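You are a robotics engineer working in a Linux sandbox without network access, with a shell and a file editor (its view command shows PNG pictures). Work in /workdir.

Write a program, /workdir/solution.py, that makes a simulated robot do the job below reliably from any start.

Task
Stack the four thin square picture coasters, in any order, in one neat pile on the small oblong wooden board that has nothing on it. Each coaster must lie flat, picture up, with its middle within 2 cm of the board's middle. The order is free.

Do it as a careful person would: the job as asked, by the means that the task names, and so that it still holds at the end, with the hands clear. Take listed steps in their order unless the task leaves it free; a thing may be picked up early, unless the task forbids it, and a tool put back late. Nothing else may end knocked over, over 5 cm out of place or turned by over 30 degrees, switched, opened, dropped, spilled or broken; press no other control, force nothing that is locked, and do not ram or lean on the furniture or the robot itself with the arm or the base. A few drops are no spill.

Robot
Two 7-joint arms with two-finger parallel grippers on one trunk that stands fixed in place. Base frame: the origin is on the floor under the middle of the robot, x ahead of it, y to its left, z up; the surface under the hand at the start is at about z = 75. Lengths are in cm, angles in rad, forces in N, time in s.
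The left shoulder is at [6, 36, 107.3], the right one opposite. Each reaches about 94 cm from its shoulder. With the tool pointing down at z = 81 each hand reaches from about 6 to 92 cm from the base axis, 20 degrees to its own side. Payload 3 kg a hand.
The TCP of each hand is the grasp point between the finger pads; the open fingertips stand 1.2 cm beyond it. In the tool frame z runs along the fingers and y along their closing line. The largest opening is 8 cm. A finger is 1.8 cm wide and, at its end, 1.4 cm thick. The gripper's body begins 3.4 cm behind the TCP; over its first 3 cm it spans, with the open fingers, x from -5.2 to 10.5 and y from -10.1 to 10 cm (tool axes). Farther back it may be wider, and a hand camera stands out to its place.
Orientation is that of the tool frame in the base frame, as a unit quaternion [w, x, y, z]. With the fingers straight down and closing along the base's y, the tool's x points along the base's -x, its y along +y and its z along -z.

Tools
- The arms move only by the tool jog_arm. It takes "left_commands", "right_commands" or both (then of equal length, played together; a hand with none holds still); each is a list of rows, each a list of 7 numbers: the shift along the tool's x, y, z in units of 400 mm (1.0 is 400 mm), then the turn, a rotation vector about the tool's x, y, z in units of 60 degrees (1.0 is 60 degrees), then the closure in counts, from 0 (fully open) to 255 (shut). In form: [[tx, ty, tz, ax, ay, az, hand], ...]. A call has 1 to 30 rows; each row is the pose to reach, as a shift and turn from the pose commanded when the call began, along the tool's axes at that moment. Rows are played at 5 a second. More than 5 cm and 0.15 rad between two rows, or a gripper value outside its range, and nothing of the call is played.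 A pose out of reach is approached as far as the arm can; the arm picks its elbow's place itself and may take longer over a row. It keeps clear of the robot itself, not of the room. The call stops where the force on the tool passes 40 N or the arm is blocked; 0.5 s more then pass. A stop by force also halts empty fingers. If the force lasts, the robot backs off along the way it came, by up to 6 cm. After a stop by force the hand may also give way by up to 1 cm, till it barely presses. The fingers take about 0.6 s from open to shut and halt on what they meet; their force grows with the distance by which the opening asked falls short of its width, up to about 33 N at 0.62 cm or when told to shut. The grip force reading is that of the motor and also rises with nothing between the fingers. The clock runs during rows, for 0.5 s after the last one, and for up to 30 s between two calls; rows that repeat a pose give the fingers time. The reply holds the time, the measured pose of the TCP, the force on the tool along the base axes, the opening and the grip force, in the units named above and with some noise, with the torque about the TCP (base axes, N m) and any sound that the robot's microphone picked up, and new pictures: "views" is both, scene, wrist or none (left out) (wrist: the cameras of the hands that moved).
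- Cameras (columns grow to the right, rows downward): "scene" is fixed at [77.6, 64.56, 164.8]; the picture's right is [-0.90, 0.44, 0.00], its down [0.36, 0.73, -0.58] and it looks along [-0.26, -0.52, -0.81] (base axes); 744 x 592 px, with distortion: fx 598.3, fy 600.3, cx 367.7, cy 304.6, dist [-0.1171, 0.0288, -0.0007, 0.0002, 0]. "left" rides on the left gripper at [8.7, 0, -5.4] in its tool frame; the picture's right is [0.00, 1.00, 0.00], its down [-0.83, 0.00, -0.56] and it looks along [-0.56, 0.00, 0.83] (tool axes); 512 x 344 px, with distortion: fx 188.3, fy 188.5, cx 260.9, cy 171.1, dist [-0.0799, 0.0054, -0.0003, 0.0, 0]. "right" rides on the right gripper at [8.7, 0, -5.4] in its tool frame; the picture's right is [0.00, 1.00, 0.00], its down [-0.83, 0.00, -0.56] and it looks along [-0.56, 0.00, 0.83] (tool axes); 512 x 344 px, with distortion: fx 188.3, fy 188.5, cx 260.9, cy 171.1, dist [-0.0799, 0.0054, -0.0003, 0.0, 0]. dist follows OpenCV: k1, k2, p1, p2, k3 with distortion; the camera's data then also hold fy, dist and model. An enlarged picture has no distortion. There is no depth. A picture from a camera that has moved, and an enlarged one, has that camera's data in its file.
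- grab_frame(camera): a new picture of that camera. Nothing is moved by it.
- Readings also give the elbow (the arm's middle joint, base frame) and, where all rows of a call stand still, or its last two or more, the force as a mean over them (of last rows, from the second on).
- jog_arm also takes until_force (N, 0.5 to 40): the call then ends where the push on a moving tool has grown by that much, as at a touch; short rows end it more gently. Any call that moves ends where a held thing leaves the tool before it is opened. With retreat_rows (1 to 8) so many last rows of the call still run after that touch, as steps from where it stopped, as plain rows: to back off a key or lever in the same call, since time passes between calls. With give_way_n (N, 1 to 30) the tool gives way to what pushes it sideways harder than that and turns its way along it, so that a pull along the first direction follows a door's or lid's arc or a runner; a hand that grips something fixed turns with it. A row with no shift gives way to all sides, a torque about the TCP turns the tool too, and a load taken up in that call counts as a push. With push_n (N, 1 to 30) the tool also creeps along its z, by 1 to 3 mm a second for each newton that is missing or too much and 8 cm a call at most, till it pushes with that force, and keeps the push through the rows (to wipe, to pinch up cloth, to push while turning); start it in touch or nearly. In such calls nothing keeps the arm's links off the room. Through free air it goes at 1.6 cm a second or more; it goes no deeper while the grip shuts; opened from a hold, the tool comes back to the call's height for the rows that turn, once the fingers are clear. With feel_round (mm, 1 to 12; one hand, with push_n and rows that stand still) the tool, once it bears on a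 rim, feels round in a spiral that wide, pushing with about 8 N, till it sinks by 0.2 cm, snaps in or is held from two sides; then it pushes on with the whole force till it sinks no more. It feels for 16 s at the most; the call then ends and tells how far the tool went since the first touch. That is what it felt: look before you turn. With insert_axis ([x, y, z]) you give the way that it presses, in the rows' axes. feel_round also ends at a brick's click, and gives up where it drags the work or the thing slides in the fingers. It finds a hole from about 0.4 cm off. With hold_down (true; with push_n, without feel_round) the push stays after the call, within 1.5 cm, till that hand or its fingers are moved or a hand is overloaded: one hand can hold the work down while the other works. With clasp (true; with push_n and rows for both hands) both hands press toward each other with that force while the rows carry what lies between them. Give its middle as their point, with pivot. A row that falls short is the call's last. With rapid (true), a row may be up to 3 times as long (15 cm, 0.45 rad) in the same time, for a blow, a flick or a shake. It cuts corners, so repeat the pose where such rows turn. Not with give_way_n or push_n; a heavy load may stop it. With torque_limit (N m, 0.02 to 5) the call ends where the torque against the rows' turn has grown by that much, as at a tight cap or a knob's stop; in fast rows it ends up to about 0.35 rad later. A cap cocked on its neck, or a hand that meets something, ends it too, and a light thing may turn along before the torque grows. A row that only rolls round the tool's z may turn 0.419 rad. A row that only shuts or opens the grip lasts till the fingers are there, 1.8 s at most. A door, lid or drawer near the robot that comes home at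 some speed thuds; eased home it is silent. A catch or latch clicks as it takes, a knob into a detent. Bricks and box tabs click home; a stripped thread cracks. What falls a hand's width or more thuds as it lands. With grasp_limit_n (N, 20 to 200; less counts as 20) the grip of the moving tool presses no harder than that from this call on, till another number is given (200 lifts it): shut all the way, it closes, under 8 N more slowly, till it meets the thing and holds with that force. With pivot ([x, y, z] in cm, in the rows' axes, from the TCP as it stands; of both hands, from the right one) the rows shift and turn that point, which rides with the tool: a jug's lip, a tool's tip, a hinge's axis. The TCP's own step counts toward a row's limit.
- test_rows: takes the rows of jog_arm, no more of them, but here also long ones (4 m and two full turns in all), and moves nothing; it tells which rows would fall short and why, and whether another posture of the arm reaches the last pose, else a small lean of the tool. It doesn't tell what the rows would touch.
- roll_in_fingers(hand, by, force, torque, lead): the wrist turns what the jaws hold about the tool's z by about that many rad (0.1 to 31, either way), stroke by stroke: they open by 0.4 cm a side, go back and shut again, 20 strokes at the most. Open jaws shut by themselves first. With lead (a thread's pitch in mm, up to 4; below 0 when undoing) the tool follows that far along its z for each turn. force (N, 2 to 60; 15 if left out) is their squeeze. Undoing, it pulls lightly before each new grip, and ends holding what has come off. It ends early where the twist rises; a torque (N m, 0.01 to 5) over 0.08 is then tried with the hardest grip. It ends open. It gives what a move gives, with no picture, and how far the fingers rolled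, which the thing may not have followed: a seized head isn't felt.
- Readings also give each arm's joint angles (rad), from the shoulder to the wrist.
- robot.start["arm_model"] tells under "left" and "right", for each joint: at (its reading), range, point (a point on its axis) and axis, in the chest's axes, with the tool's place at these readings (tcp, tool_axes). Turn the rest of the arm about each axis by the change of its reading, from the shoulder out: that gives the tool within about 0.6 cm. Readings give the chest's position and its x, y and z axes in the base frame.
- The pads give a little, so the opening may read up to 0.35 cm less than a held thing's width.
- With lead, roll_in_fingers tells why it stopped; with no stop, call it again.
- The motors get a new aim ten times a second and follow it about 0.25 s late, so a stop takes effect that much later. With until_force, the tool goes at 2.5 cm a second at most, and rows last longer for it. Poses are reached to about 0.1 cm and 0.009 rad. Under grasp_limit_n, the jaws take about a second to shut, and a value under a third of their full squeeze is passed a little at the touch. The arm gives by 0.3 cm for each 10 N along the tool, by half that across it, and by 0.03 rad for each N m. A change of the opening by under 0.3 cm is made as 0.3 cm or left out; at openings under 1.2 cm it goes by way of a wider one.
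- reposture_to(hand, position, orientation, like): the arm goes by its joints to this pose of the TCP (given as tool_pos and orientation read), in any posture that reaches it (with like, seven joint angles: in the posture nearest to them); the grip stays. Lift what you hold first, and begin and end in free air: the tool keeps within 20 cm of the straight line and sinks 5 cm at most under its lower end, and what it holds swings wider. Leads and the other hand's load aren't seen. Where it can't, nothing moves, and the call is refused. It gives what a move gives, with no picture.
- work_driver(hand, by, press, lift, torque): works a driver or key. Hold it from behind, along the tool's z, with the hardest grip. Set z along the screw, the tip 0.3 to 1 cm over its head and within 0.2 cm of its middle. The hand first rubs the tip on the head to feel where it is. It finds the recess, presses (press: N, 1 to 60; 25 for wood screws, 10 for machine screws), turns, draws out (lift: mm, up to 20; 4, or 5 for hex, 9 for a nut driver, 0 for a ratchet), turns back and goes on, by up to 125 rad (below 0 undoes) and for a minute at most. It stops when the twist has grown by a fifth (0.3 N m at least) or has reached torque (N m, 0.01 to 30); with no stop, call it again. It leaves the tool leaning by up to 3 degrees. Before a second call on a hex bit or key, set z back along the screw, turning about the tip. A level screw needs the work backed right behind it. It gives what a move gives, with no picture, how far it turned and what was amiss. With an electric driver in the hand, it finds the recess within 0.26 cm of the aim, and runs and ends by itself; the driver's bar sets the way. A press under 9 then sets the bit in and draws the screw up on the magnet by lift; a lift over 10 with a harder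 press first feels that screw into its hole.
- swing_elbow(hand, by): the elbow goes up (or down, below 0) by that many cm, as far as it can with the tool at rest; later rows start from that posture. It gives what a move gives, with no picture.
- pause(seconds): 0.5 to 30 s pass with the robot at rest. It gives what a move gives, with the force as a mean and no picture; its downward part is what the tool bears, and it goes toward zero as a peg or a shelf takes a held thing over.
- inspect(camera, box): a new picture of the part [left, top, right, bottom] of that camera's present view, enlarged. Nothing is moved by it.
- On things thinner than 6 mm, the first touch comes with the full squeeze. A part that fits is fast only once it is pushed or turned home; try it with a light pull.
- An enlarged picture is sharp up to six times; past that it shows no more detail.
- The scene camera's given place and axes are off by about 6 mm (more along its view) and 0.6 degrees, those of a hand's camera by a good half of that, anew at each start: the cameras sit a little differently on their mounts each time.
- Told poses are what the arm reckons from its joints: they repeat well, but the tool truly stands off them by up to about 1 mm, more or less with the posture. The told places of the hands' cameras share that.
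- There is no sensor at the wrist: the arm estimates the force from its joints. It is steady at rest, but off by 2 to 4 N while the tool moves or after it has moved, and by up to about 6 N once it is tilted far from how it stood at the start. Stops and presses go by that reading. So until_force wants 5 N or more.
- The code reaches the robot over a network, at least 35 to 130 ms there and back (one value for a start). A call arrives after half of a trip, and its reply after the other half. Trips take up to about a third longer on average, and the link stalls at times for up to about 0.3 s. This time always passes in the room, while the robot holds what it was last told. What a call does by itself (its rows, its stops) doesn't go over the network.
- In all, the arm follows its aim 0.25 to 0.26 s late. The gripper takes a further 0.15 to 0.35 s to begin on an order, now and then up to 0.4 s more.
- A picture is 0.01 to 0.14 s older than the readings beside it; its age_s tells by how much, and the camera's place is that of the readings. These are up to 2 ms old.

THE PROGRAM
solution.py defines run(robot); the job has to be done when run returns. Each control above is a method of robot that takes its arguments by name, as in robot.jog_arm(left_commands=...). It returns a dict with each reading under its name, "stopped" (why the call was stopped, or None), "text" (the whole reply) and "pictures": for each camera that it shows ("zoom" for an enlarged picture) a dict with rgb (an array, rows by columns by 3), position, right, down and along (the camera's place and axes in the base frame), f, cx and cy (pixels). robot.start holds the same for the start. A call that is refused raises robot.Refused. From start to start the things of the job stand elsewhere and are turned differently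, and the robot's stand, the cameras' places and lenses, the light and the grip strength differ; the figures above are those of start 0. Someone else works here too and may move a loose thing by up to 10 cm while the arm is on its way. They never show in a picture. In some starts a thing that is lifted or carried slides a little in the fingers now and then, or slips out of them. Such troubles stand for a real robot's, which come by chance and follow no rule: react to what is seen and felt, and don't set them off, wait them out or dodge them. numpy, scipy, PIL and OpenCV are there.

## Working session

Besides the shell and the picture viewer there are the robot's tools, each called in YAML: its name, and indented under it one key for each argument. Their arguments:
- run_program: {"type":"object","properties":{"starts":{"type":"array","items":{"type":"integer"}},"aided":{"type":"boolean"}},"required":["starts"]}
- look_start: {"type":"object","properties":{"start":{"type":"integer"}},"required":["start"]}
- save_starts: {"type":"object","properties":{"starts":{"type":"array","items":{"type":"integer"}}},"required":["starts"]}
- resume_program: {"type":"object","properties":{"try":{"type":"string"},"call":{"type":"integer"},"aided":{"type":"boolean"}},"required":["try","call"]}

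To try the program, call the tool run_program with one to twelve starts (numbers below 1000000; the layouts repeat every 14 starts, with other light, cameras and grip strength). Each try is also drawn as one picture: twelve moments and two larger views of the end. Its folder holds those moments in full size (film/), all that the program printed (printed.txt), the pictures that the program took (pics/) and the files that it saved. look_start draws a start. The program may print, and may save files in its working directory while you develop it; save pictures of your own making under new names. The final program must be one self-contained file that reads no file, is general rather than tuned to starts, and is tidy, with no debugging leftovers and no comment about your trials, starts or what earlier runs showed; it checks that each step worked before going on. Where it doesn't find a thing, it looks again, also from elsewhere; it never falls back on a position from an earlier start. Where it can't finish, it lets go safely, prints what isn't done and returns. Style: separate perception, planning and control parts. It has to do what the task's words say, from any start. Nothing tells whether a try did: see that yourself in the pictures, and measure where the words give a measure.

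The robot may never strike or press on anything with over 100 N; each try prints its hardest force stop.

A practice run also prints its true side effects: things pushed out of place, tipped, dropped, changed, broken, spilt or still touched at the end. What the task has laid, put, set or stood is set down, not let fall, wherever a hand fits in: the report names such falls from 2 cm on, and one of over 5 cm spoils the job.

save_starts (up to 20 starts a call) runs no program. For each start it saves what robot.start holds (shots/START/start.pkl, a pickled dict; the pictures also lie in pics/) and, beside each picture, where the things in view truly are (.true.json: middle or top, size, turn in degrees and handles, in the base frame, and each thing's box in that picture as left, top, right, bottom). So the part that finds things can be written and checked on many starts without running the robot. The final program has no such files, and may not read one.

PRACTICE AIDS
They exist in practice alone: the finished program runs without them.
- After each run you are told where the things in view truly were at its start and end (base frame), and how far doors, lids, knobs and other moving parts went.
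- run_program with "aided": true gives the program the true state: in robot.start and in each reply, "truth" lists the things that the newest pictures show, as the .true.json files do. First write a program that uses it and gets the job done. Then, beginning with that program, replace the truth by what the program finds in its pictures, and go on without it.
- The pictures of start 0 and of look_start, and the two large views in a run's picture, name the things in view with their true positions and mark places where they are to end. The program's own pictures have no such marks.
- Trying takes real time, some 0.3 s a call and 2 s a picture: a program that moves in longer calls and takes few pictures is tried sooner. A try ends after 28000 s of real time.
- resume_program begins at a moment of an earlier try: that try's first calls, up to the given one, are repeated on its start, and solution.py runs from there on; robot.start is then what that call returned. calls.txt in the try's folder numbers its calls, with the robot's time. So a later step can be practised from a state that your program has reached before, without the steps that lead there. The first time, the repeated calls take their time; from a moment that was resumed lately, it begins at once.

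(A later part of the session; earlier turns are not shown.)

```bash
cd /workdir && cat src/a_geom.py src/b_see.py
```

```text
"""Stack the four picture coasters in one pile on the empty wooden board.

A coaster is wider than a gripper opens, so it is lifted between the shut
fingers of both hands.  One that lies where only a single hand can get at it is
first pushed or dragged across the table by that hand.

Lengths are in cm and angles in rad, in the robot's base frame.
"""
from collections import Counter, namedtuple
from contextlib import suppress
from copy import copy
from dataclasses import dataclass, replace
from itertools import product

import cv2
import numpy as np
from scipy import ndimage
from scipy.optimize import least_squares
from scipy.spatial.transform import Rotation
from scipy.stats import siegelslopes

# =============================================================================
# Geometry
# =============================================================================

DEG = np.pi / 180
UP = np.array([0.0, 0.0, 1.0])
SIDES = {"left": 1, "right": -1}
TABLE_Z = 75.0
COASTER = (9.5, 9.5, 0.5)
BOARD = (19.0, 11.0, 1.2)
COASTER_COUNT = 4
FINGERTIP = 1.2
WRIST_BEHIND_TCP = 20.7
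WRIST_OFFSET = 8.8

Pose = namedtuple("Pose", "position rotation")


def turn(vector):
    """Rotation matrix of a rotation vector."""
    return Rotation.from_rotvec(vector).as_matrix()


def turn_between(first, second):
    """Rotation vector from one orientation to another, in the axes of the first."""
    return Rotation.from_matrix(first.T @ second).as_rotvec()


def pointing_down(yaw):
    """Tool orientation with the fingers straight down."""
    return turn(yaw * UP) @ np.diag([-1.0, 1.0, -1.0])


def wrap(angle, period):
    """The equivalent angle nearest to zero."""
    return (angle + period / 2) % period - period / 2


def at_height(xy, z):
    """Points (..., 2) of the plane as points (..., 3) at height z."""
    xy = np.asarray(xy, float)
    return np.stack(np.broadcast_arrays(xy[..., 0], xy[..., 1], z), axis=-1)


def lattice(*axes):
    """All combinations of the given coordinates, as an array of points."""
    return np.stack(np.meshgrid(*axes, indexing="ij"), axis=-1).astype(float)


def norm(vectors):
    return np.linalg.norm(vectors, axis=-1)


@dataclass(eq=False)
class Slab:
    """A flat box that lies level, with its underside at the height base."""

    size: tuple
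    centre: np.ndarray
    yaw: float
    base: float
    score: float = 0.0

    @property
    def top(self):
        return self.base + self.size[2]

    @property
    def axes(self):
        return turn(self.yaw * UP)[:2, :2].T

    def points(self, local):
        """Places on the slab, from coordinates that run from -1 to 1 across it."""
        return self.centre + (np.asarray(local) * self.size[:2] / 2) @ self.axes

    def corners(self, scale):
        """The eight corners, of a slab that much longer and wider."""
        xy = self.points(lattice((-scale, scale), (-scale, scale))).reshape(-1, 1, 2)
        return at_height(xy, np.array([self.base, self.top])).reshape(-1, 3)

    def outline(self, count):
        """Points (4, count, 2) along the four sides, and the normals (4, 1, 2)."""
        normals = np.array([[1, 0], [0, 1], [-1, 0], [0, -1]])[:, None]
        along = np.linspace(-0.85, 0.85, count)[:, None] * normals[..., ::-1]
        return self.points(normals + along), normals @ self.axes

    def distance(self, xy):
        """How far points lie outside the outline; below zero inside it."""
        beyond = np.abs((xy - self.centre) @ self.axes.T) - np.array(self.size[:2]) / 2
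        return norm(np.maximum(beyond, 0)) + np.minimum(beyond.max(axis=-1), 0)


def tool_pose(reply, hand):
    w, x, y, z = reply[hand + "_orientation"]
    return Pose(np.array(reply[hand + "_tool_pos"], float), Rotation.from_quat([x, y, z, w]).as_matrix())


def shoulder(hand):
    return np.array([6.0, 36.0 * SIDES[hand], 107.3])


def yaw_and_tilt(hand, rotation):
    """An orientation as a yaw within the wrist's range, followed by a tilt about a level axis."""
    axis = np.cross(-UP, rotation[:, 2])
    tilt = axis / max(norm(axis), 1e-9) * np.arcsin(min(norm(axis), 1))
    level = turn(-tilt) @ rotation
    middle = -50 * DEG * SIDES[hand]
    return np.array([middle + wrap(np.arctan2(-level[1, 0], -level[0, 0]) - middle, 2 * np.pi), *tilt[:2]])


# =============================================================================
# Perception
# =============================================================================

AREA = np.array([[26.0, -66.0], [106.0, 66.0]])
COLOUR_AXES = np.array([[0.2, -1.0, -0.5], [0.2, 0.0, 1.0], [0.2, 1.0, -0.5]], np.float32)
EDGE_CELL = 0.3
EDGE_SLOPE = 0.25
# Scores that show a slab: in a known place, in a new one, and beyond doubt.
KNOWN_SCORE, NEW_SCORE, CLEAR_SCORE = 0.68, 0.72, 0.88
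PILE_TOLERANCE = 1.6
# How far from the expected outline edges are sought, round by round; on the pile they lie close together.
WIDE, NARROW = (1.0, 0.7), (0.5, 0.4)
# Share of a slab's thickness at which a side that faces the camera shows its edge.
FLANK = {COASTER: 0.5, BOARD: 0.25}


def robot_parts(reply, camera):
    """Point sets whose convex hulls cover the arms, hands, fingers and other cameras."""
    ball = lattice(*[(-1, -0.4, 0.4, 1)] * 3).reshape(-1, 3)
    ball /= norm(ball)[:, None]
    for hand in SIDES:
        position, rotation = tool_pose(reply, hand)
        gap = reply[hand + "_grip_width"] / 2
        shapes = [lattice((-2.6, 2.6), np.linspace(-10.6, 10.6, 9), (-11, -3.4)),
                  lattice((-5.4, 0), (-3, 3), (-9, -3.4)),
                  np.concatenate([4 * ball + [0, 0, -14], 3.6 * ball + [0, 7, -14]])]
        if camera != hand:
            shapes.append(np.concatenate([2.4 * ball + [9.4, 0, -6.4], ball + [2, 0, -11]]))
        for side in (1, -1):
            tip = lattice((-1.1, 1.1), (gap - 0.4, gap + 1.9), (1.6,))
            root = lattice((-1.4, 1.4), (gap - 0.4, gap + 3.2), (-3.7, -2))
            shapes.append(np.concatenate([tip, root], axis=2) * [1, side, 1])
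        for shape in shapes:
            yield position + shape.reshape(-1, 3) @ rotation.T
        axis, elbow = rotation[:, 2], np.array(reply[hand + "_elbow"], float)
        flange = position - WRIST_BEHIND_TCP * axis
        across = np.cross(np.cross(axis, elbow - flange), axis)
        wrist = flange + WRIST_OFFSET * across / norm(across)
        for start, end, radius in ((flange + 7 * axis, flange - 4 * axis, 5.5), (flange, wrist, 6.5),
                                   (wrist, elbow, 8.5), (elbow, shoulder(hand), 9.0)):
            yield np.concatenate([start + radius * ball, end + radius * ball])


class View:
    """One picture with its camera.  mount is that camera's shared shift and turn."""

    def __init__(self, picture, mount, parts):
        self.mount = mount
        self.told_position = np.array(picture["position"], float)
        self.told_axes = np.array([picture[key] for key in ("right", "down", "along")], float)
        self.focal = np.array([picture["f"], picture.get("fy", picture["f"])])
        self.middle = np.array([picture["cx"], picture["cy"]])
        self.distortion = picture.get("dist", (0, 0, 0, 0, 0))
        self.rgb = cv2.GaussianBlur(np.asarray(picture["rgb"], np.float32), (0, 0), 0.7)
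        self.colour = np.log(self.rgb + 15) @ COLOUR_AXES
        self.unhidden = np.ones(self.rgb.shape[:2], np.float32)
        self.hide(parts)

    def hide(self, parts):
        """Count as out of sight what lies behind the convex hulls of these point sets."""
        self.unhidden = self.unhidden.copy()
        for part in parts:
            ahead = part[self.rays(part)[:, 2] > 0.5]
            if len(ahead) > 2:
                cv2.fillConvexPoly(self.unhidden, cv2.convexHull(self.pixels(ahead).astype(np.int32)), 0)
        return self

    @property
    def position(self):
        return self.told_position + self.mount[:3] @ self.told_axes

    @property
    def axes(self):
        return turn(self.mount[3:]) @ self.told_axes

    def rays(self, points):
        return (points - self.position) @ self.axes.T

    def pixels(self, points):
        rays = self.rays(points)
        depth = np.maximum(rays[..., 2], 0.3 * norm(rays[..., :2]) + 1e-6)
        x, y = rays[..., 0] / depth, rays[..., 1] / depth
        k1, k2, p1, p2, k3 = self.distortion
        r2 = np.minimum(x * x + y * y, 4.5)
        radial = 1 + r2 * (k1 + r2 * (k2 + r2 * k3))
        bent = np.stack([x * radial + 2 * p1 * x * y + p2 * (r2 + 2 * x * x),
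                         y * radial + 2 * p2 * x * y + p1 * (r2 + 2 * y * y)], axis=-1)
        return bent * self.focal + self.middle

    def sample(self, image, points):
        """The image's values at points of the room, and which of them are in sight."""
        shape = points.shape[:-1]
        pixels = self.pixels(points).reshape(-1, shape[-1], 2).astype(np.float32)
        values = cv2.remap(image, pixels, None, cv2.INTER_LINEAR, borderMode=cv2.BORDER_REPLICATE)
        seen = cv2.remap(self.unhidden, pixels, None, cv2.INTER_LINEAR) > 0.99
        return values.reshape(shape + image.shape[2:]), seen.reshape(shape)

    def grain(self, points):
        """The length that one pixel covers on a level surface."""
        offset = self.position - points
        distance = norm(offset)
        return distance / self.focal[0] * np.sqrt(distance / np.maximum(offset[..., 2], 0.1))


def edge_field(views, points):
    """Colour edges on a level grid, as complex numbers at twice their direction."""
    total, weights = 0, 1e-6
    for view in views:
        colour, seen = view.sample(view.colour, points)
        slope_x, slope_y = np.gradient(cv2.GaussianBlur(colour, (0, 0), 0.8), EDGE_CELL, axis=(0, 1))
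        field = ((slope_x + 1j * slope_y) ** 2).sum(axis=-1)
        weight = seen / (view.grain(points) ** 2 + 0.04) ** 2
        total = total + weight * field / (np.abs(field) + EDGE_SLOPE ** 2)
        weights = weights + weight
    return (total / weights).astype(np.complex64)


def clearest_first(slabs):
    return sorted(slabs, key=lambda slab: -slab.score)


def propose_slabs(views, size, base, area):
    """The places in an area where edges best form a rectangle of that size."""
    pad = int(np.hypot(*size[:2]) / 2 / EDGE_CELL) + 1
    grid = lattice(*[np.arange(low - pad * EDGE_CELL, high + pad * EDGE_CELL, EDGE_CELL)
                     for low, high in area.T])
    field = edge_field(views, at_height(grid, base + 0.7 * size[2]))
    grid = grid[pad:-pad, pad:-pad]
    rows, columns = grid.shape[:2]
    yaws = np.arange(0, 90 if size[0] == size[1] else 180, 5) * DEG
    scores = []
    for yaw in yaws:
        aligned = (field * np.exp(-2j * yaw)).real.astype(np.float32)
        cells = np.rint(Slab(size, np.zeros(2), yaw, base).outline(10)[0] / EDGE_CELL).astype(int) + pad
        sides = np.array([(-1) ** k * sum(aligned[i:i + rows, j:j + columns] for i, j in side) / len(side)
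                          for k, side in enumerate(cells)])
        scores.append(0.7 * sides.mean(axis=0) + 0.3 * sides.min(axis=0))
    best, which = np.max(scores, axis=0), np.argmax(scores, axis=0)
    peaks = np.argwhere((best == ndimage.maximum_filter(best, 11)) & (best > 0.2))
    return clearest_first(Slab(size, grid[i, j], yaws[which[i, j]], base, best[i, j]) for i, j in peaks)[:8]


EdgePoints = namedtuple("EdgePoints", "view rays side height spread sharp")


def trace_edges(view, slab, reach):
    """Look for the slab's outline in one view, up to reach from where it is expected."""
    points, normals = slab.outline(12)
    eye = view.position - at_height(points, slab.top)
    slant = (eye[..., :2] * normals).sum(axis=-1) / eye[..., 2]
    height = slab.size[2] * np.where(slant > 0, FLANK[slab.size], 1.0)
    parallax = np.abs(slant) * np.where(slant > 0, 0.4 * slab.size[2], 0.15)
    steps = np.linspace(-reach, reach, 41)
    lines = at_height(points[:, :, None] + steps[:, None] * normals[:, :, None], slab.base + height[..., None])
    colour, seen = view.sample(view.colour, lines)
    step = steps[1] - steps[0]
    slope = norm(ndimage.gaussian_filter1d(colour, 0.08 / step, axis=2, order=1, mode="nearest")) / step
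    peak = np.argmax(slope * np.exp(-0.5 * (steps / reach) ** 2), axis=2)
    side, place = np.nonzero(seen.all(axis=2))
    found = side, place, peak[side, place]
    spread = 0.05 + 0.4 * view.grain(lines[found]) + parallax[side, place]
    return EdgePoints(view, view.rays(lines[found]), side, height[side, place], spread, slope[found] > EDGE_SLOPE)


def misfit(edges, slab):
    """How far traced points lie off the slab's outline, in units of their spread."""
    directions, eye = edges.rays @ edges.view.axes, edges.view.position
    xy = eye[:2] + directions[:, :2] * ((slab.base + edges.height - eye[2]) / directions[:, 2])[:, None]
    normals = np.concatenate([slab.axes, -slab.axes])[edges.side]
    half = np.array(slab.size)[edges.side % 2] / 2
    return (((xy - slab.centre) * normals).sum(axis=1) - half) / edges.spread * edges.sharp


def agreement(traces, slab):
    """The share of the slab's outline that traced edges confirm; its weakest side counts extra."""
    agrees = np.concatenate([edges.sharp & (np.abs(misfit(edges, slab)) < 1.3 + 0.1 / edges.spread)
                             for edges in traces])
    weights = 1 / (np.concatenate([edges.spread for edges in traces]) + 0.05)
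    sides = np.concatenate([edges.side for edges in traces])
    confirmed, traced = np.bincount(sides, weights * agrees, 4), np.bincount(sides, weights, 4)
    overall = confirmed.sum() / (traced.sum() + 10)
    return 0.7 * overall + 0.3 * ((confirmed + 7 * overall) / (traced + 7)).min()


def moved(slab, change):
    return replace(slab, centre=slab.centre + change[:2], yaw=slab.yaw + change[2])


def fit_slab(views, slab, reaches=WIDE):
    """Settle a slab on the edges near it, and score it."""
    for reach in reaches:
        traces = [trace_edges(view, slab, reach) for view in views]

        def residuals(change):
            return np.concatenate([misfit(edges, moved(slab, change)) for edges in traces] + [change * [1, 1, 5]])

        slab = moved(slab, least_squares(residuals, np.zeros(3), loss="cauchy", x_scale=[1, 1, 0.2]).x)
    return replace(slab, score=agreement(traces, slab))


def calibrate(views, slabs, mounts):
    """Correct the camera mounts so that all views agree; returns the rise of the table."""
    play = np.concatenate([np.repeat([0.6, 0.6 * DEG], 3) * (1 if name == "scene" else 0.6) for name in mounts])
    rise = 0.0
    for reach in (1.6, 0.8):
        pairs = [(k, view, fit_slab([view], slab, (reach, 0.7)))
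                 for view in views for k, slab in enumerate(slabs)]
        traces = [(k, trace_edges(view, fitted, 0.6)) for k, view, fitted in pairs if fitted.score > KNOWN_SCORE]

        def apply(values):
            for mount, value in zip(mounts.values(), values[:len(play)].reshape(-1, 6)):
                mount[:] = value
            changes = values[len(play):-1].reshape(-1, 3)
            return [replace(moved(slab, change), base=TABLE_Z + values[-1]) for slab, change in zip(slabs, changes)]

        def residuals(values):
            shifted = apply(values)
            errors = np.concatenate([misfit(edges, shifted[k]) for k, edges in traces] + [[0.0]])
            return np.concatenate([0.5 * errors / (1 + errors ** 2) ** 0.35, values[:len(play)] / play,
                                   [values[-1] / 0.2]])

        first = np.concatenate([*mounts.values(), np.zeros(3 * len(slabs)), [rise]])
        values = least_squares(residuals, first, x_scale="jac", max_nfev=12, ftol=1e-3).x
        slabs, rise = apply(values), values[-1]
    return rise


def blueness(views, slab, lengthwise=np.linspace(-0.8, 0.8, 9)):
    """Log ratio of blue to red at places across the slab's face that are in sight."""
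    points = at_height(slab.points(lattice(lengthwise, np.linspace(-0.8, 0.8, 9))), slab.top)
    total, weights = 0, 0
    for view in views:
        colour, seen = view.sample(view.colour, points)
        weight = seen / view.grain(points) ** 3
        total, weights = total + weight * colour[..., 1], weights + weight
    return total[weights > 0] / weights[weights > 0]


def has_right_colours(views, slab):
    """A coaster's picture is much bluer than wood; at least one end of the board shows pale wood."""
    if slab.size == COASTER:
        values = blueness(views, slab)
        return len(values) > 9 and np.percentile(values, 70) > -0.3
    ends = [blueness(views, slab, (0.76 * end, 0.88 * end)) for end in (1, -1)]
    return any(len(values) > 5 and -1.0 < np.median(values) < -0.3 and np.ptp(np.percentile(values, [15, 85])) < 0.35
               for values in ends)


def confirm(views, slab, reaches, least_score):
    """The slab, measured anew, if it is seen about there; else None."""
    fitted = fit_slab(views, slab, reaches)
    return fitted if fitted.score > least_score and has_right_colours(views, fitted) else None


def find_slabs(views, size, base, area=AREA, reaches=WIDE):
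    """All slabs of one kind in an area, the clearest first."""
    confirmed = (confirm(views, slab, reaches, NEW_SCORE) for slab in propose_slabs(views, size, base, area))
    slabs = []
    for slab in clearest_first(filter(None, confirmed)):
        if all(norm(slab.centre - other.centre) > 0.7 * size[1] for other in slabs):
            slabs.append(slab)
    return slabs


def locate(views, expected, area, reaches=WIDE, plausible=None):
    """The slab where it is expected, unless it shows better elsewhere in the area; None if it is not seen."""
    there = confirm(views, expected, reaches, KNOWN_SCORE)
    if there and there.score > CLEAR_SCORE:
        return there
    other = next(filter(plausible, find_slabs(views, expected.size, expected.base, area, reaches)), None)
    return other if there is None or (other and other.score > there.score + 0.08) else there


def around(slab, distance):
    return slab.centre + [[-distance], [distance]]
```

```bash
cd /workdir && cat src/c_map.py
```

```text
def wood_masks(view, table_z):
    """Pixels that have the hue of the table, and those that also have its depth of colour."""
    red, green, blue = np.moveaxis(view.rgb, -1, 0)
    tint = np.dstack([(green - blue) / np.maximum(red - blue, 1), (red - blue) / (red + 10)])
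    values, seen = view.sample(tint, at_height(lattice(range(50, 96, 2), range(-40, 41, 2)), table_z))
    if seen.sum() < 50:
        return None
    hue, depth = np.median(values[seen], axis=0)
    alike = np.abs(tint[..., 0] - hue + 0.02) < 0.1
    return np.dstack([alike & (tint[..., 1] > 0.5 * depth), tint[..., 1] > 0.68 * depth]).astype(np.float32)


def map_table(views, slabs, table_z):
    """On a 1 cm grid: how far inside the table a cell is, and how high the clutter on it.

    Space counts as empty where the cameras see bare table or a slab through it.
    """
    grid = lattice(*[np.arange(low, high + 1) for low, high in AREA.T])
    levels = np.arange(0.0, 17.0)
    voxels = at_height(grid[:, :, None], table_z + levels).reshape(len(grid), -1, 3)
    votes, looks = 0, 0
    for view in views:
        masks = wood_masks(view, table_z)
        if masks is None:
            continue
        for slab in slabs:
            cv2.fillConvexPoly(masks, cv2.convexHull(view.pixels(slab.corners(1.15)).astype(np.int32)), (1, 1))
        values, seen = view.sample(masks, voxels)
        votes, looks = votes + values * seen[..., None], looks + seen[..., None]
    share = (votes / np.maximum(looks, 1)).reshape(*grid.shape[:2], len(levels), 2)

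    depth = np.cumsum((share[::-1, :, 0, 1] > 0.6) - 0.15, axis=0)[::-1]
    slope, edge = siegelslopes(grid[np.argmax(depth, axis=0), 0, 0], grid[0, :, 1])
    inside = grid[..., 0] + 0.5 - (edge + slope * grid[..., 1])

    filled = (share[..., 0] < 0.25) & (inside > 2)[..., None]
    filled = ndimage.binary_opening(filled, np.ones((2, 2, 1)))
    bridged = ndimage.binary_dilation(filled, np.ones((1, 1, 3)))
    filled &= ndimage.binary_propagation(filled & (levels == 2), mask=bridged)
    return inside, np.where(filled, levels, 0).max(axis=-1)


def on_map(values, xy):
    cells = np.clip(np.rint(xy - AREA[0]).astype(int), 0, np.array(values.shape) - 1)
    return values[cells[..., 0], cells[..., 1]]


class World:
    """What is known of the table: the board, the pile, the loose coasters and the clutter."""

    def __init__(self):
        self.mounts = {camera: np.zeros(6) for camera in ("scene", *SIDES)}
        self.table_z = TABLE_Z
        self.board = self.inside = self.clutter = None
        self.pile, self.loose = [], []

    @property
    def missing(self):
        return COASTER_COUNT - len(self.pile) - len(self.loose)

    @property
    def next_place(self):
        """A coaster as it would lie on top of the pile."""
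        return replace(self.board, size=COASTER, base=self.board.top + len(self.pile) * COASTER[2])

    @property
    def strays(self):
        """Coasters that lie on the board or the pile, but not as they should."""
        return [coaster for coaster in self.loose if coaster.base > self.table_z + 0.1]

    def others(self, left_out=None):
        return [slab for slab in (self.board, *self.pile, *self.loose) if slab not in (left_out, None)]

    def views(self, reply):
        return [View(picture, self.mounts[camera], robot_parts(reply, camera))
                for camera, picture in reply["pictures"].items()]

    def set_table_height(self, z, doubt):
        """Take over a measured height, if it differs by more than the doubt in it."""
        if abs(z - self.table_z) > doubt:
            for slab in self.others():
                slab.base += z - self.table_z
            self.table_z = z

    def calibrate(self, views):
        """Calibrate the cameras on the board and the coasters, while all of them lie on the table."""
        marks = (propose_slabs(views, COASTER, self.table_z, AREA)[:COASTER_COUNT]
                 + propose_slabs(views, BOARD, self.table_z, AREA)[:1])
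        rise = calibrate(views, [mark for mark in marks if has_right_colours(views, mark)], self.mounts)
        self.set_table_height(TABLE_Z + rise, 0.4)

    def survey(self, views):
        """Find the board and the loose coasters afresh, and map the clutter."""
        if self.board is None or self.track_board(views) is None:
            boards = find_slabs(views, BOARD, self.table_z)
            self.board = min(boards, key=lambda board: np.std(blueness(views, board)), default=None)
        found = self.coasters_beside_board(views)
        del self.pile[max(COASTER_COUNT - len(found), 0):]
        self.loose = clearest_first(found + self.strays)[:COASTER_COUNT - len(self.pile)]
        self.inside, self.clutter = map_table(views, self.others(), self.table_z)

    def coasters_beside_board(self, views):
        return [slab for slab in find_slabs(views, COASTER, self.table_z)
                if self.board is None or self.board.distance(slab.centre) > 1]

    def update(self, views):
        """Follow the board and the loose coasters from afar; tells whether more lie loose than were thought to.

        What does not show clearly stays where it was last seen.
        """
        self.track_board(views)
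        found = [slab for slab in self.coasters_beside_board(views) if slab.score > CLEAR_SCORE
                 and on_map(self.inside, slab.centre) > 0 and on_map(self.clutter, slab.centre) == 0]
        unseen = [old for old in self.loose if all(norm(old.centre - new.centre) > 8 for new in found)]
        self.loose = clearest_first(found + unseen)[:COASTER_COUNT - len(self.pile)]
        return len(found) > len(self.loose)

    def track_board(self, views, *held):
        """Look for the board; returns how far it has gone, or None if it is not seen.  The pile rides with it."""
        old, riders = self.board, self.pile + self.strays
        views = [copy(view).hide(slab.corners(1.05) for slab in (*riders, *held)) for view in views]
        new = locate(views, old, around(old, 13),
                     plausible=lambda board: abs(wrap(board.yaw - old.yaw, np.pi)) < 60 * DEG)
        if new is None:
            return None
        if norm(new.centre - old.centre) < 0.6:
            return 0.0
        new.yaw = old.yaw + wrap(new.yaw - old.yaw, np.pi)
        for slab in riders:
            slab.centre = new.centre + (slab.centre - old.centre) @ old.axes.T @ new.axes
            slab.yaw += new.yaw - old.yaw
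        self.board = new
        return norm(new.centre - old.centre)

    def track_pile(self, views):
        """Tells whether close views show the top coaster on the board's middle; one off it is loose again."""
        if self.track_board(views) is None or not self.pile:
            return False
        top = locate(views, self.pile[-1], around(self.board, 8), NARROW)
        if top is None:
            return False
        if norm(top.centre - self.board.centre) < PILE_TOLERANCE:
            self.pile[-1] = top
            return True
        if top.score > CLEAR_SCORE:
            self.pile.pop()
            self.loose.append(top)
        return False

    def find_dropped(self, views):
        """Look on top of the pile for a coaster that went missing on its way there."""
        for slab in find_slabs(views, COASTER, self.next_place.base, around(self.board, 8), NARROW):
            is_new = all(norm(slab.centre - other.centre) > 1 for other in self.pile + self.loose)
            if self.missing and is_new and slab.score > CLEAR_SCORE:
                self.loose.append(slab)

    def track_coaster(self, views, coaster):
        """Look for a loose coaster near its last place; returns how far it has gone, or None if it is not seen."""

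        def is_no_other(slab):
            return all(other.distance(slab.centre) > 1 or other.top < slab.top for other in self.others(coaster))

        new = locate(views, coaster, around(coaster, 13), NARROW if coaster in self.strays else WIDE, is_no_other)
        if new is None:
            return None
        shift = norm(new.centre - coaster.centre)
        coaster.centre, coaster.yaw = new.centre, new.yaw
        return shift
```

```bash
cd /workdir && cmp solution.py dev/core.py && echo "final build in place" && ls runs | tail -3
```

```text
final build in place
022_start150
022_start151
022_start153
```

run_program:
  starts: [200,201,202,203,204,205,206,207,208,209,210,211]

```text
start 200: the program ran to its end; ended at 263 s after 86 calls; force stops 0; side effects: none; picture: runs/023_start200/film.png
truly, at the start (base frame, cm): coaster middle [45.4, -10.9, 75.2], turned -1.0 degrees; fruit board middle [79.6, -6.6, 75.6], turned -170.0 degrees; coaster middle [40.8, 27.0, 75.2], turned -98.0 degrees; coaster middle [60.9, -26.0, 75.2], turned -177.0 degrees; coaster middle [46.4, 1.6, 75.2], turned -100.0 degrees; table sponge middle [63.5, -42.0, 76.7]; lid middle [77.0, -39.0, 84.9], turned -100.0 degrees; damson jam jar middle [77.0, -39.0, 80.1], turned -100.0 degrees; orange middle [73.4, 42.1, 79.2], turned 134.0 degrees; apple middle [67.2, 49.4, 78.9], turned 132.0 degrees; speckled bowl middle [73.2, 47.5, 79.1], turned 90.0 degrees; clementine middle [77.9, 46.9, 78.2], turned 129.0 degrees; cream jug middle [67.6, -62.2, 81.0], turned 150.0 degrees; shell dish middle [79.0, -51.0, 76.5], turned 90.0 degrees; lemon middle [77.8, 53.6, 78.5], turned 124.0 degrees; walnut middle [91.2, -37.7, 76.3], turned -17.0 degrees
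truly, at the end (base frame, cm): coaster middle [79.7, -6.6, 76.9], turned 11.0 degrees; fruit board middle [79.6, -6.6, 75.6], turned -169.0 degrees; coaster middle [79.7, -6.5, 77.9], turned -78.0 degrees; coaster middle [79.7, -6.6, 77.4], turned -169.0 degrees; coaster middle [79.6, -6.6, 76.4], turned -78.0 degrees; lid middle [77.0, -39.0, 84.9], turned -100.0 degrees; table sponge middle [63.5, -42.0, 76.7]; orange middle [73.4, 42.1, 79.2], turned 134.0 degrees; apple middle [67.2, 49.4, 78.9], turned 132.0 degrees; damson jam jar middle [77.0, -39.0, 80.1], turned -100.0 degrees; speckled bowl middle [73.2, 47.5, 79.1], turned 90.0 degrees; clementine middle [77.9, 46.9, 78.2], turned 129.0 degrees; lemon middle [77.8, 53.6, 78.5], turned 124.0 degrees; cream jug middle [67.6, -62.2, 81.0], turned 150.0 degrees; shell dish middle [79.0, -51.0, 76.5], turned 90.0 degrees; walnut middle [91.2, -37.7, 76.3], turned -17.0 degrees
Setback: a coaster lies 5.5 cm from where it is expected
4 of 4 coasters are stacked on the board.

start 201: the program ran to its end; ended at 250 s after 76 calls; force stops 0; side effects: none; picture: runs/023_start201/film.png
truly, at the start (base frame, cm): coaster middle [63.4, -27.3, 75.2], turned 159.0 degrees; fruit board middle [59.4, -1.4, 75.6], turned 16.0 degrees; coaster middle [52.3, 18.4, 75.2], turned -8.0 degrees; coaster middle [86.8, -17.6, 75.2], turned 77.0 degrees; coaster middle [87.4, 6.3, 75.2], turned 118.0 degrees; table sponge middle [78.5, -32.0, 76.7]
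truly, at the end (base frame, cm): coaster middle [59.3, -1.5, 76.9], turned -162.0 degrees; fruit board middle [59.4, -1.4, 75.6], turned 16.0 degrees; coaster middle [59.2, -1.6, 76.4], turned 17.0 degrees; coaster middle [59.6, -1.4, 77.4], turned 107.0 degrees; coaster middle [59.5, -1.4, 77.9], turned 107.0 degrees; table sponge middle [78.5, -32.0, 76.7]; cream jug middle [82.6, -52.2, 81.0], turned 150.0 degrees; lid middle [92.0, -29.0, 84.9], turned -100.0 degrees; apple middle [82.2, 59.5, 78.9], turned 132.0 degrees; orange middle [88.3, 52.1, 79.2], turned 134.0 degrees; damson jam jar middle [92.0, -29.0, 80.1], turned -100.0 degrees; speckled bowl middle [88.2, 57.5, 79.1], turned 90.0 degrees; shell dish middle [94.0, -41.0, 76.5], turned 90.0 degrees
Setback: a coaster lies 6.2 cm from where it is expected
4 of 4 coasters are stacked on the board.

start 202: the program ran to its end; ended at 292 s after 91 calls; force stops 0; side effects: none; picture: runs/023_start202/film.png
truly, at the start (base frame, cm): coaster middle [46.8, -29.7, 75.2], turned -28.0 degrees; fruit board middle [51.9, 1.9, 75.6], turned 178.0 degrees; coaster middle [51.8, 40.8, 75.2], turned 166.0 degrees; coaster middle [63.4, -41.2, 75.2], turned -100.0 degrees; coaster middle [88.0, 20.3, 75.2], turned 135.0 degrees; table sponge middle [73.5, -42.0, 76.7]; lid middle [87.0, -39.0, 84.9], turned -100.0 degrees; damson jam jar middle [87.0, -39.0, 80.1], turned -100.0 degrees; cream jug middle [77.6, -62.2, 81.0], turned 150.0 degrees
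truly, at the end (base frame, cm): coaster middle [51.8, 1.8, 76.4], turned -2.0 degrees; fruit board middle [51.9, 1.9, 75.6], turned 178.0 degrees; coaster middle [51.8, 1.9, 76.9], turned 178.0 degrees; coaster middle [51.8, 1.8, 77.9], turned -93.0 degrees; coaster middle [51.8, 1.8, 77.4], turned 177.0 degrees; table sponge middle [73.5, -42.0, 76.7]; apple middle [77.2, 49.5, 78.9], turned 132.0 degrees; lid middle [87.0, -39.0, 84.9], turned -100.0 degrees; orange middle [83.3, 42.1, 79.2], turned 134.0 degrees; speckled bowl middle [83.2, 47.5, 79.1], turned 90.0 degrees; damson jam jar middle [87.0, -39.0, 80.1], turned -100.0 degrees; clementine middle [87.9, 47.0, 78.2], turned 129.0 degrees; cream jug middle [77.6, -62.2, 81.0], turned 150.0 degrees; lemon middle [87.8, 53.6, 78.5], turned 124.0 degrees; shell dish middle [89.0, -51.0, 76.5], turned 90.0 degrees
4 of 4 coasters are stacked on the board.

start 203: the program ran to its end; ended at 211 s after 66 calls; force stops 0; side effects: none; picture: runs/023_start203/film.png
truly, at the start (base frame, cm): coaster middle [56.4, -13.0, 75.2], turned 3.0 degrees; fruit board middle [73.6, -3.1, 75.6], turned 3.0 degrees; coaster middle [60.3, 17.8, 75.2], turned -59.0 degrees; coaster middle [77.5, -17.1, 75.2], turned -171.0 degrees; coaster middle [83.1, 26.0, 75.2], turned -36.0 degrees; apple middle [82.2, 54.5, 78.9], turned 132.0 degrees; orange middle [88.3, 47.1, 79.2], turned 134.0 degrees; table sponge middle [78.5, -37.0, 76.7]
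truly, at the end (base frame, cm): coaster middle [73.7, -3.3, 76.4], turned 3.0 degrees; fruit board middle [73.6, -3.1, 75.6], turned 3.0 degrees; coaster middle [73.6, -3.3, 76.9], turned -87.0 degrees; coaster middle [73.7, -3.3, 77.9], turned -177.0 degrees; coaster middle [73.7, -3.3, 77.4], turned 4.0 degrees; table sponge middle [78.5, -37.0, 76.7]; lid middle [92.0, -34.0, 84.9], turned -100.0 degrees; apple middle [82.2, 54.5, 78.9], turned 132.0 degrees; orange middle [88.3, 47.1, 79.2], turned 134.0 degrees; cream jug middle [82.6, -57.2, 81.0], turned 150.0 degrees; damson jam jar middle [92.0, -34.0, 80.1], turned -100.0 degrees; speckled bowl middle [88.2, 52.5, 79.1], turned 90.0 degrees; clementine middle [92.9, 52.0, 78.2], turned 129.0 degrees; shell dish middle [94.0, -46.0, 76.5], turned 90.0 degrees
4 of 4 coasters are stacked on the board.

start 204: the program ran to its end; ended at 241 s after 76 calls; force stops 0; side effects: none; picture: runs/023_start204/film.png
truly, at the start (base frame, cm): coaster middle [41.8, -41.6, 75.2], turned -70.0 degrees; fruit board middle [83.8, 3.8, 75.6], turned 143.0 degrees; coaster middle [45.4, 38.4, 75.2], turned -139.0 degrees; coaster middle [66.7, -14.7, 75.2], turned -22.0 degrees; coaster middle [47.9, 22.6, 75.2], turned 142.0 degrees; table sponge middle [68.5, -37.0, 76.7]; lid middle [82.0, -34.0, 84.9], turned -100.0 degrees; orange middle [78.4, 47.1, 79.2], turned 134.0 degrees; damson jam jar middle [82.0, -34.0, 80.1], turned -100.0 degrees; apple middle [72.2, 54.4, 78.9], turned 132.0 degrees; speckled bowl middle [78.2, 52.5, 79.1], turned 90.0 degrees; clementine middle [82.9, 51.9, 78.2], turned 129.0 degrees
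truly, at the end (base frame, cm): coaster middle [83.8, 3.6, 77.9], turned -127.0 degrees; fruit board middle [83.8, 3.8, 75.6], turned 143.0 degrees; coaster middle [83.7, 3.6, 77.4], turned 143.0 degrees; coaster middle [83.8, 3.7, 76.4], turned -36.0 degrees; coaster middle [83.7, 3.7, 76.9], turned 143.0 degrees; table sponge middle [68.5, -37.0, 76.7]; lid middle [82.0, -34.0, 84.9], turned -100.0 degrees; orange middle [78.4, 47.1, 79.2], turned 134.0 degrees; apple middle [72.2, 54.4, 78.9], turned 132.0 degrees; damson jam jar middle [82.0, -34.0, 80.1], turned -100.0 degrees; cream jug middle [72.6, -57.2, 81.0], turned 150.0 degrees; speckled bowl middle [78.2, 52.5, 79.1], turned 90.0 degrees; clementine middle [82.9, 51.9, 78.2], turned 129.0 degrees; shell dish middle [84.0, -46.0, 76.5], turned 90.0 degrees; lemon middle [82.8, 58.6, 78.5], turned 124.0 degrees; walnut middle [95.3, -43.0, 76.3], turned -117.0 degrees
4 of 4 coasters are stacked on the board.

start 205: the program ran to its end; ended at 287 s after 86 calls; force stops 0; side effects: none; picture: runs/023_start205/film.png
truly, at the start (base frame, cm): coaster middle [83.6, -28.1, 75.2], turned -79.0 degrees; fruit board middle [84.9, 0.3, 75.6], turned 15.0 degrees; coaster middle [48.2, 22.3, 75.2], turned -31.0 degrees; coaster middle [60.7, -43.5, 75.2], turned 29.0 degrees; coaster middle [64.1, -1.7, 75.2], turned 6.0 degrees; table sponge middle [73.5, -42.0, 76.7]; lid middle [87.0, -39.0, 84.9], turned -100.0 degrees; damson jam jar middle [87.0, -39.0, 80.1], turned -100.0 degrees; cream jug middle [77.6, -62.2, 81.0], turned 150.0 degrees; shell dish middle [89.0, -51.0, 76.5], turned 90.0 degrees; orange middle [83.4, 42.1, 79.2], turned 134.0 degrees
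truly, at the end (base frame, cm): coaster middle [84.8, 0.3, 77.4], turned -72.0 degrees; fruit board middle [84.9, 0.3, 75.6], turned 15.0 degrees; coaster middle [84.9, 0.3, 76.9], turned 16.0 degrees; coaster middle [85.0, 0.3, 77.9], turned 16.0 degrees; coaster middle [84.8, 0.3, 76.4], turned 16.0 degrees; table sponge middle [73.5, -42.0, 76.7]; apple middle [77.2, 49.4, 78.9], turned 132.0 degrees; lid middle [87.0, -39.0, 84.9], turned -100.0 degrees; orange middle [83.4, 42.1, 79.2], turned 134.0 degrees; speckled bowl middle [83.2, 47.5, 79.1], turned 90.0 degrees; damson jam jar middle [87.0, -39.0, 80.1], turned -100.0 degrees; clementine middle [87.9, 46.9, 78.2], turned 129.0 degrees; cream jug middle [77.6, -62.2, 81.0], turned 150.0 degrees; lemon middle [87.8, 53.6, 78.5], turned 124.0 degrees; shell dish middle [89.0, -51.0, 76.5], turned 90.0 degrees
Setback: a coaster lies 10.8 cm from where it is expected
4 of 4 coasters are stacked on the board.

start 206: the program ran to its end; ended at 230 s after 74 calls; force stops 0; side effects: none; picture: runs/023_start206/film.png
truly, at the start (base frame, cm): coaster middle [64.7, -12.1, 75.2], turned 79.0 degrees; fruit board middle [52.7, 12.9, 75.6], turned 132.0 degrees; coaster middle [51.1, 36.2, 75.2], turned -65.0 degrees; coaster middle [80.2, -14.7, 75.2], turned 176.0 degrees; coaster middle [79.7, 12.8, 75.2], turned -48.0 degrees; table sponge middle [73.5, -32.0, 76.7]; lid middle [87.0, -29.0, 84.9], turned -100.0 degrees; damson jam jar middle [87.0, -29.0, 80.1], turned -100.0 degrees; orange middle [83.3, 52.1, 79.2], turned 134.0 degrees
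truly, at the end (base frame, cm): coaster middle [52.8, 12.8, 76.4], turned 132.0 degrees; fruit board middle [52.7, 12.9, 75.6], turned 132.0 degrees; coaster middle [52.7, 12.8, 77.9], turned -48.0 degrees; coaster middle [52.7, 12.9, 77.4], turned -136.0 degrees; coaster middle [52.8, 12.8, 76.9], turned -48.0 degrees; table sponge middle [73.5, -32.0, 76.7]; lid middle [87.0, -29.0, 84.9], turned -100.0 degrees; cream jug middle [77.6, -52.2, 81.0], turned 150.0 degrees; orange middle [83.3, 52.1, 79.2], turned 134.0 degrees; damson jam jar middle [87.0, -29.0, 80.1], turned -100.0 degrees; speckled bowl middle [83.2, 57.5, 79.1], turned 90.0 degrees; shell dish middle [89.0, -41.0, 76.5], turned 90.0 degrees; clementine middle [87.9, 57.0, 78.2], turned 129.0 degrees
4 of 4 coasters are stacked on the board.

start 207: the program ran to its end; ended at 304 s after 93 calls; force stops 0; side effects: none; picture: runs/023_start207/film.png
truly, at the start (base frame, cm): coaster middle [53.9, -9.7, 75.2], turned -170.0 degrees; fruit board middle [59.1, 11.3, 75.6], turned -56.0 degrees; coaster middle [46.0, 43.4, 75.2], turned -13.0 degrees; coaster middle [68.7, -9.0, 75.2], turned -85.0 degrees; coaster middle [91.3, 29.1, 75.2], turned 29.0 degrees; table sponge middle [73.5, -32.0, 76.7]; lid middle [87.0, -29.0, 84.9], turned -100.0 degrees; damson jam jar middle [87.0, -29.0, 80.1], turned -100.0 degrees; apple middle [77.2, 59.5, 78.9], turned 132.0 degrees; orange middle [83.3, 52.1, 79.2], turned 134.0 degrees
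truly, at the end (base frame, cm): coaster middle [59.1, 11.2, 76.4], turned -145.0 degrees; fruit board middle [59.1, 11.3, 75.6], turned -56.0 degrees; coaster middle [59.0, 11.2, 77.9], turned 35.0 degrees; coaster middle [59.0, 11.1, 76.9], turned -56.0 degrees; coaster middle [59.0, 11.2, 77.4], turned 34.0 degrees; table sponge middle [73.5, -32.0, 76.7]; lid middle [87.0, -29.0, 84.9], turned -100.0 degrees; cream jug middle [77.6, -52.2, 81.0], turned 150.0 degrees; orange middle [83.3, 52.1, 79.2], turned 134.0 degrees; damson jam jar middle [87.0, -29.0, 80.1], turned -100.0 degrees; apple middle [77.2, 59.5, 78.9], turned 132.0 degrees; speckled bowl middle [83.2, 57.5, 79.1], turned 90.0 degrees; shell dish middle [89.0, -41.0, 76.5], turned 90.0 degrees; clementine middle [87.9, 57.0, 78.2], turned 129.0 degrees
4 of 4 coasters are stacked on the board.

start 208: the program ran to its end; ended at 192 s after 64 calls; force stops 0; side effects: none; picture: runs/023_start208/film.png
truly, at the start (base frame, cm): coaster middle [50.5, -32.3, 75.2], turned 107.0 degrees; fruit board middle [65.9, -0.3, 75.6], turned -7.0 degrees; coaster middle [46.3, 17.8, 75.2], turned -106.0 degrees; coaster middle [60.2, -17.1, 75.2], turned 79.0 degrees; coaster middle [66.4, 20.2, 75.2], turned -39.0 degrees; table sponge middle [73.5, -37.0, 76.7]; lid middle [87.0, -34.0, 84.9], turned -100.0 degrees; damson jam jar middle [87.0, -34.0, 80.1], turned -100.0 degrees; orange middle [83.3, 47.1, 79.2], turned 134.0 degrees; cream jug middle [77.6, -57.2, 81.0], turned 150.0 degrees; apple middle [77.2, 54.5, 78.9], turned 132.0 degrees; speckled bowl middle [83.2, 52.5, 79.1], turned 90.0 degrees
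truly, at the end (base frame, cm): coaster middle [65.9, -0.4, 77.9], turned 83.0 degrees; fruit board middle [65.9, -0.3, 75.6], turned -7.0 degrees; coaster middle [65.8, -0.3, 77.4], turned -97.0 degrees; coaster middle [66.0, -0.4, 76.4], turned 83.0 degrees; coaster middle [65.8, -0.3, 76.9], turned -6.0 degrees; table sponge middle [73.5, -37.0, 76.7]; lid middle [87.0, -34.0, 84.9], turned -100.0 degrees; apple middle [77.2, 54.5, 78.9], turned 132.0 degrees; orange middle [83.3, 47.1, 79.2], turned 134.0 degrees; cream jug middle [77.6, -57.2, 81.0], turned 150.0 degrees; damson jam jar middle [87.0, -34.0, 80.1], turned -100.0 degrees; speckled bowl middle [83.2, 52.5, 79.1], turned 90.0 degrees; clementine middle [87.9, 52.0, 78.2], turned 129.0 degrees; shell dish middle [89.0, -46.0, 76.5], turned 90.0 degrees; lemon middle [87.8, 58.6, 78.5], turned 124.0 degrees
4 of 4 coasters are stacked on the board.

start 209: the program ran to its end; ended at 294 s after 92 calls; force stops 0; side effects: none; picture: runs/023_start209/film.png
truly, at the start (base frame, cm): coaster middle [65.5, -42.0, 75.2], turned 69.0 degrees; fruit board middle [71.2, 12.0, 75.6], turned 180.0 degrees; coaster middle [52.2, 48.0, 75.2], turned -120.0 degrees; coaster middle [63.2, -28.6, 75.2], turned 99.0 degrees; coaster middle [89.3, 33.0, 75.2], turned -96.0 degrees; table sponge middle [78.5, -32.0, 76.7]
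truly, at the end (base frame, cm): coaster middle [71.2, 11.9, 76.9], turned 90.0 degrees; fruit board middle [71.2, 12.0, 75.6], turned 180.0 degrees; coaster middle [71.4, 11.8, 77.4], turned -91.0 degrees; coaster middle [71.4, 11.9, 76.4], turned 91.0 degrees; coaster middle [71.2, 11.8, 77.9], turned -91.0 degrees; table sponge middle [78.5, -32.0, 76.7]; cream jug middle [82.6, -52.2, 81.0], turned 150.0 degrees; lid middle [92.0, -29.0, 84.9], turned -100.0 degrees; apple middle [82.2, 59.5, 78.9], turned 132.0 degrees; orange middle [88.3, 52.1, 79.2], turned 134.0 degrees; damson jam jar middle [92.0, -29.0, 80.1], turned -100.0 degrees; speckled bowl middle [88.2, 57.5, 79.1], turned 90.0 degrees; shell dish middle [94.0, -41.0, 76.5], turned 90.0 degrees
4 of 4 coasters are stacked on the board.

start 210: the program ran to its end; ended at 219 s after 72 calls; force stops 0; side effects: none; picture: runs/023_start210/film.png
truly, at the start (base frame, cm): coaster middle [56.4, -13.5, 75.2], turned -118.0 degrees; fruit board middle [59.2, 4.7, 75.6], turned -77.0 degrees; coaster middle [54.8, 44.6, 75.2], turned 81.0 degrees; coaster middle [79.6, -17.5, 75.2], turned -94.0 degrees; coaster middle [71.5, 29.9, 75.2], turned -109.0 degrees; table sponge middle [78.5, -37.0, 76.7]; apple middle [82.2, 54.5, 78.9], turned 132.0 degrees; lid middle [92.0, -34.0, 84.9], turned -100.0 degrees; orange middle [88.3, 47.1, 79.2], turned 134.0 degrees
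truly, at the end (base frame, cm): coaster middle [59.3, 4.6, 76.4], turned -76.0 degrees; fruit board middle [59.2, 4.7, 75.6], turned -77.0 degrees; coaster middle [59.3, 4.6, 77.9], turned 104.0 degrees; coaster middle [59.4, 4.6, 76.9], turned -77.0 degrees; coaster middle [59.2, 4.6, 77.4], turned -77.0 degrees; table sponge middle [78.5, -37.0, 76.7]; lid middle [92.0, -34.0, 84.9], turned -100.0 degrees; apple middle [82.2, 54.5, 78.9], turned 132.0 degrees; orange middle [88.3, 47.1, 79.2], turned 134.0 degrees; cream jug middle [82.6, -57.2, 81.0], turned 150.0 degrees; damson jam jar middle [92.0, -34.0, 80.1], turned -100.0 degrees; speckled bowl middle [88.2, 52.5, 79.1], turned 90.0 degrees; clementine middle [92.9, 52.0, 78.2], turned 129.0 degrees; shell dish middle [94.0, -46.0, 76.5], turned 90.0 degrees
Setback: a coaster is not seen where it is expected
4 of 4 coasters are stacked on the board.

start 211: the program ran to its end; ended at 231 s after 78 calls; force stops 0; side effects: none; picture: runs/023_start211/film.png
truly, at the start (base frame, cm): coaster middle [48.0, -16.4, 75.2], turned 69.0 degrees; fruit board middle [82.4, -5.8, 75.6], turned -11.0 degrees; coaster middle [56.1, 20.5, 75.2], turned 168.0 degrees; coaster middle [80.2, -24.7, 75.2], turned -20.0 degrees; coaster middle [53.9, -1.4, 75.2], turned 86.0 degrees; orange middle [78.3, 37.1, 79.2], turned 134.0 degrees; apple middle [72.2, 44.5, 78.9], turned 132.0 degrees; speckled bowl middle [78.2, 42.5, 79.1], turned 90.0 degrees; clementine middle [82.9, 42.0, 78.2], turned 129.0 degrees; lemon middle [82.8, 48.6, 78.5], turned 124.0 degrees; table sponge middle [68.5, -47.0, 76.7]; lid middle [82.0, -44.0, 84.9], turned -100.0 degrees
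truly, at the end (base frame, cm): coaster middle [82.5, -5.7, 76.9], turned 80.0 degrees; fruit board middle [82.4, -5.8, 75.6], turned -11.0 degrees; coaster middle [82.6, -5.7, 77.4], turned 169.0 degrees; coaster middle [82.4, -5.7, 77.9], turned -11.0 degrees; coaster middle [82.7, -5.7, 76.4], turned 80.0 degrees; apple middle [72.2, 44.5, 78.9], turned 132.0 degrees; lid middle [82.0, -44.0, 84.9], turned -100.0 degrees; table sponge middle [68.5, -47.0, 76.7]; orange middle [78.3, 37.1, 79.2], turned 134.0 degrees; speckled bowl middle [78.2, 42.5, 79.1], turned 90.0 degrees; damson jam jar middle [82.0, -44.0, 80.1], turned -100.0 degrees; clementine middle [82.9, 42.0, 78.2], turned 129.0 degrees; lemon middle [82.8, 48.6, 78.5], turned 124.0 degrees; cream jug middle [72.6, -67.2, 81.0], turned 150.0 degrees; shell dish middle [84.0, -56.0, 76.5], turned 90.0 degrees
4 of 4 coasters are stacked on the board.
```

```bash
cd /workdir && cat > dev/ends.py <<'E'
import sys,glob,json,numpy as np,cv2
sys.path.insert(0,'/workdir')
tiles=[]
for d in sys.argv[2:]:
    # last close look at the pile: last wrist pair that has no scene picture
    ls=sorted(glob.glob(d+'/pics/*_left.png'))
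    p=ls[-2]
    im=cv2.imread(p)[0:260,110:410]
    cv2.putText(im,d.split('start')[1],(4,18),0,0.6,(255,255,255),2)
    tiles.append(im)
while len(tiles)%4: tiles.append(np.zeros_like(tiles[0]))
cv2.imwrite(sys.argv[1],np.vstack([np.hstack(tiles[i:i+4]) for i in range(0,len(tiles),4)]))
E
python3 dev/ends.py /tmp/ends023.png runs/023_start*
```

```text
(no output)
```

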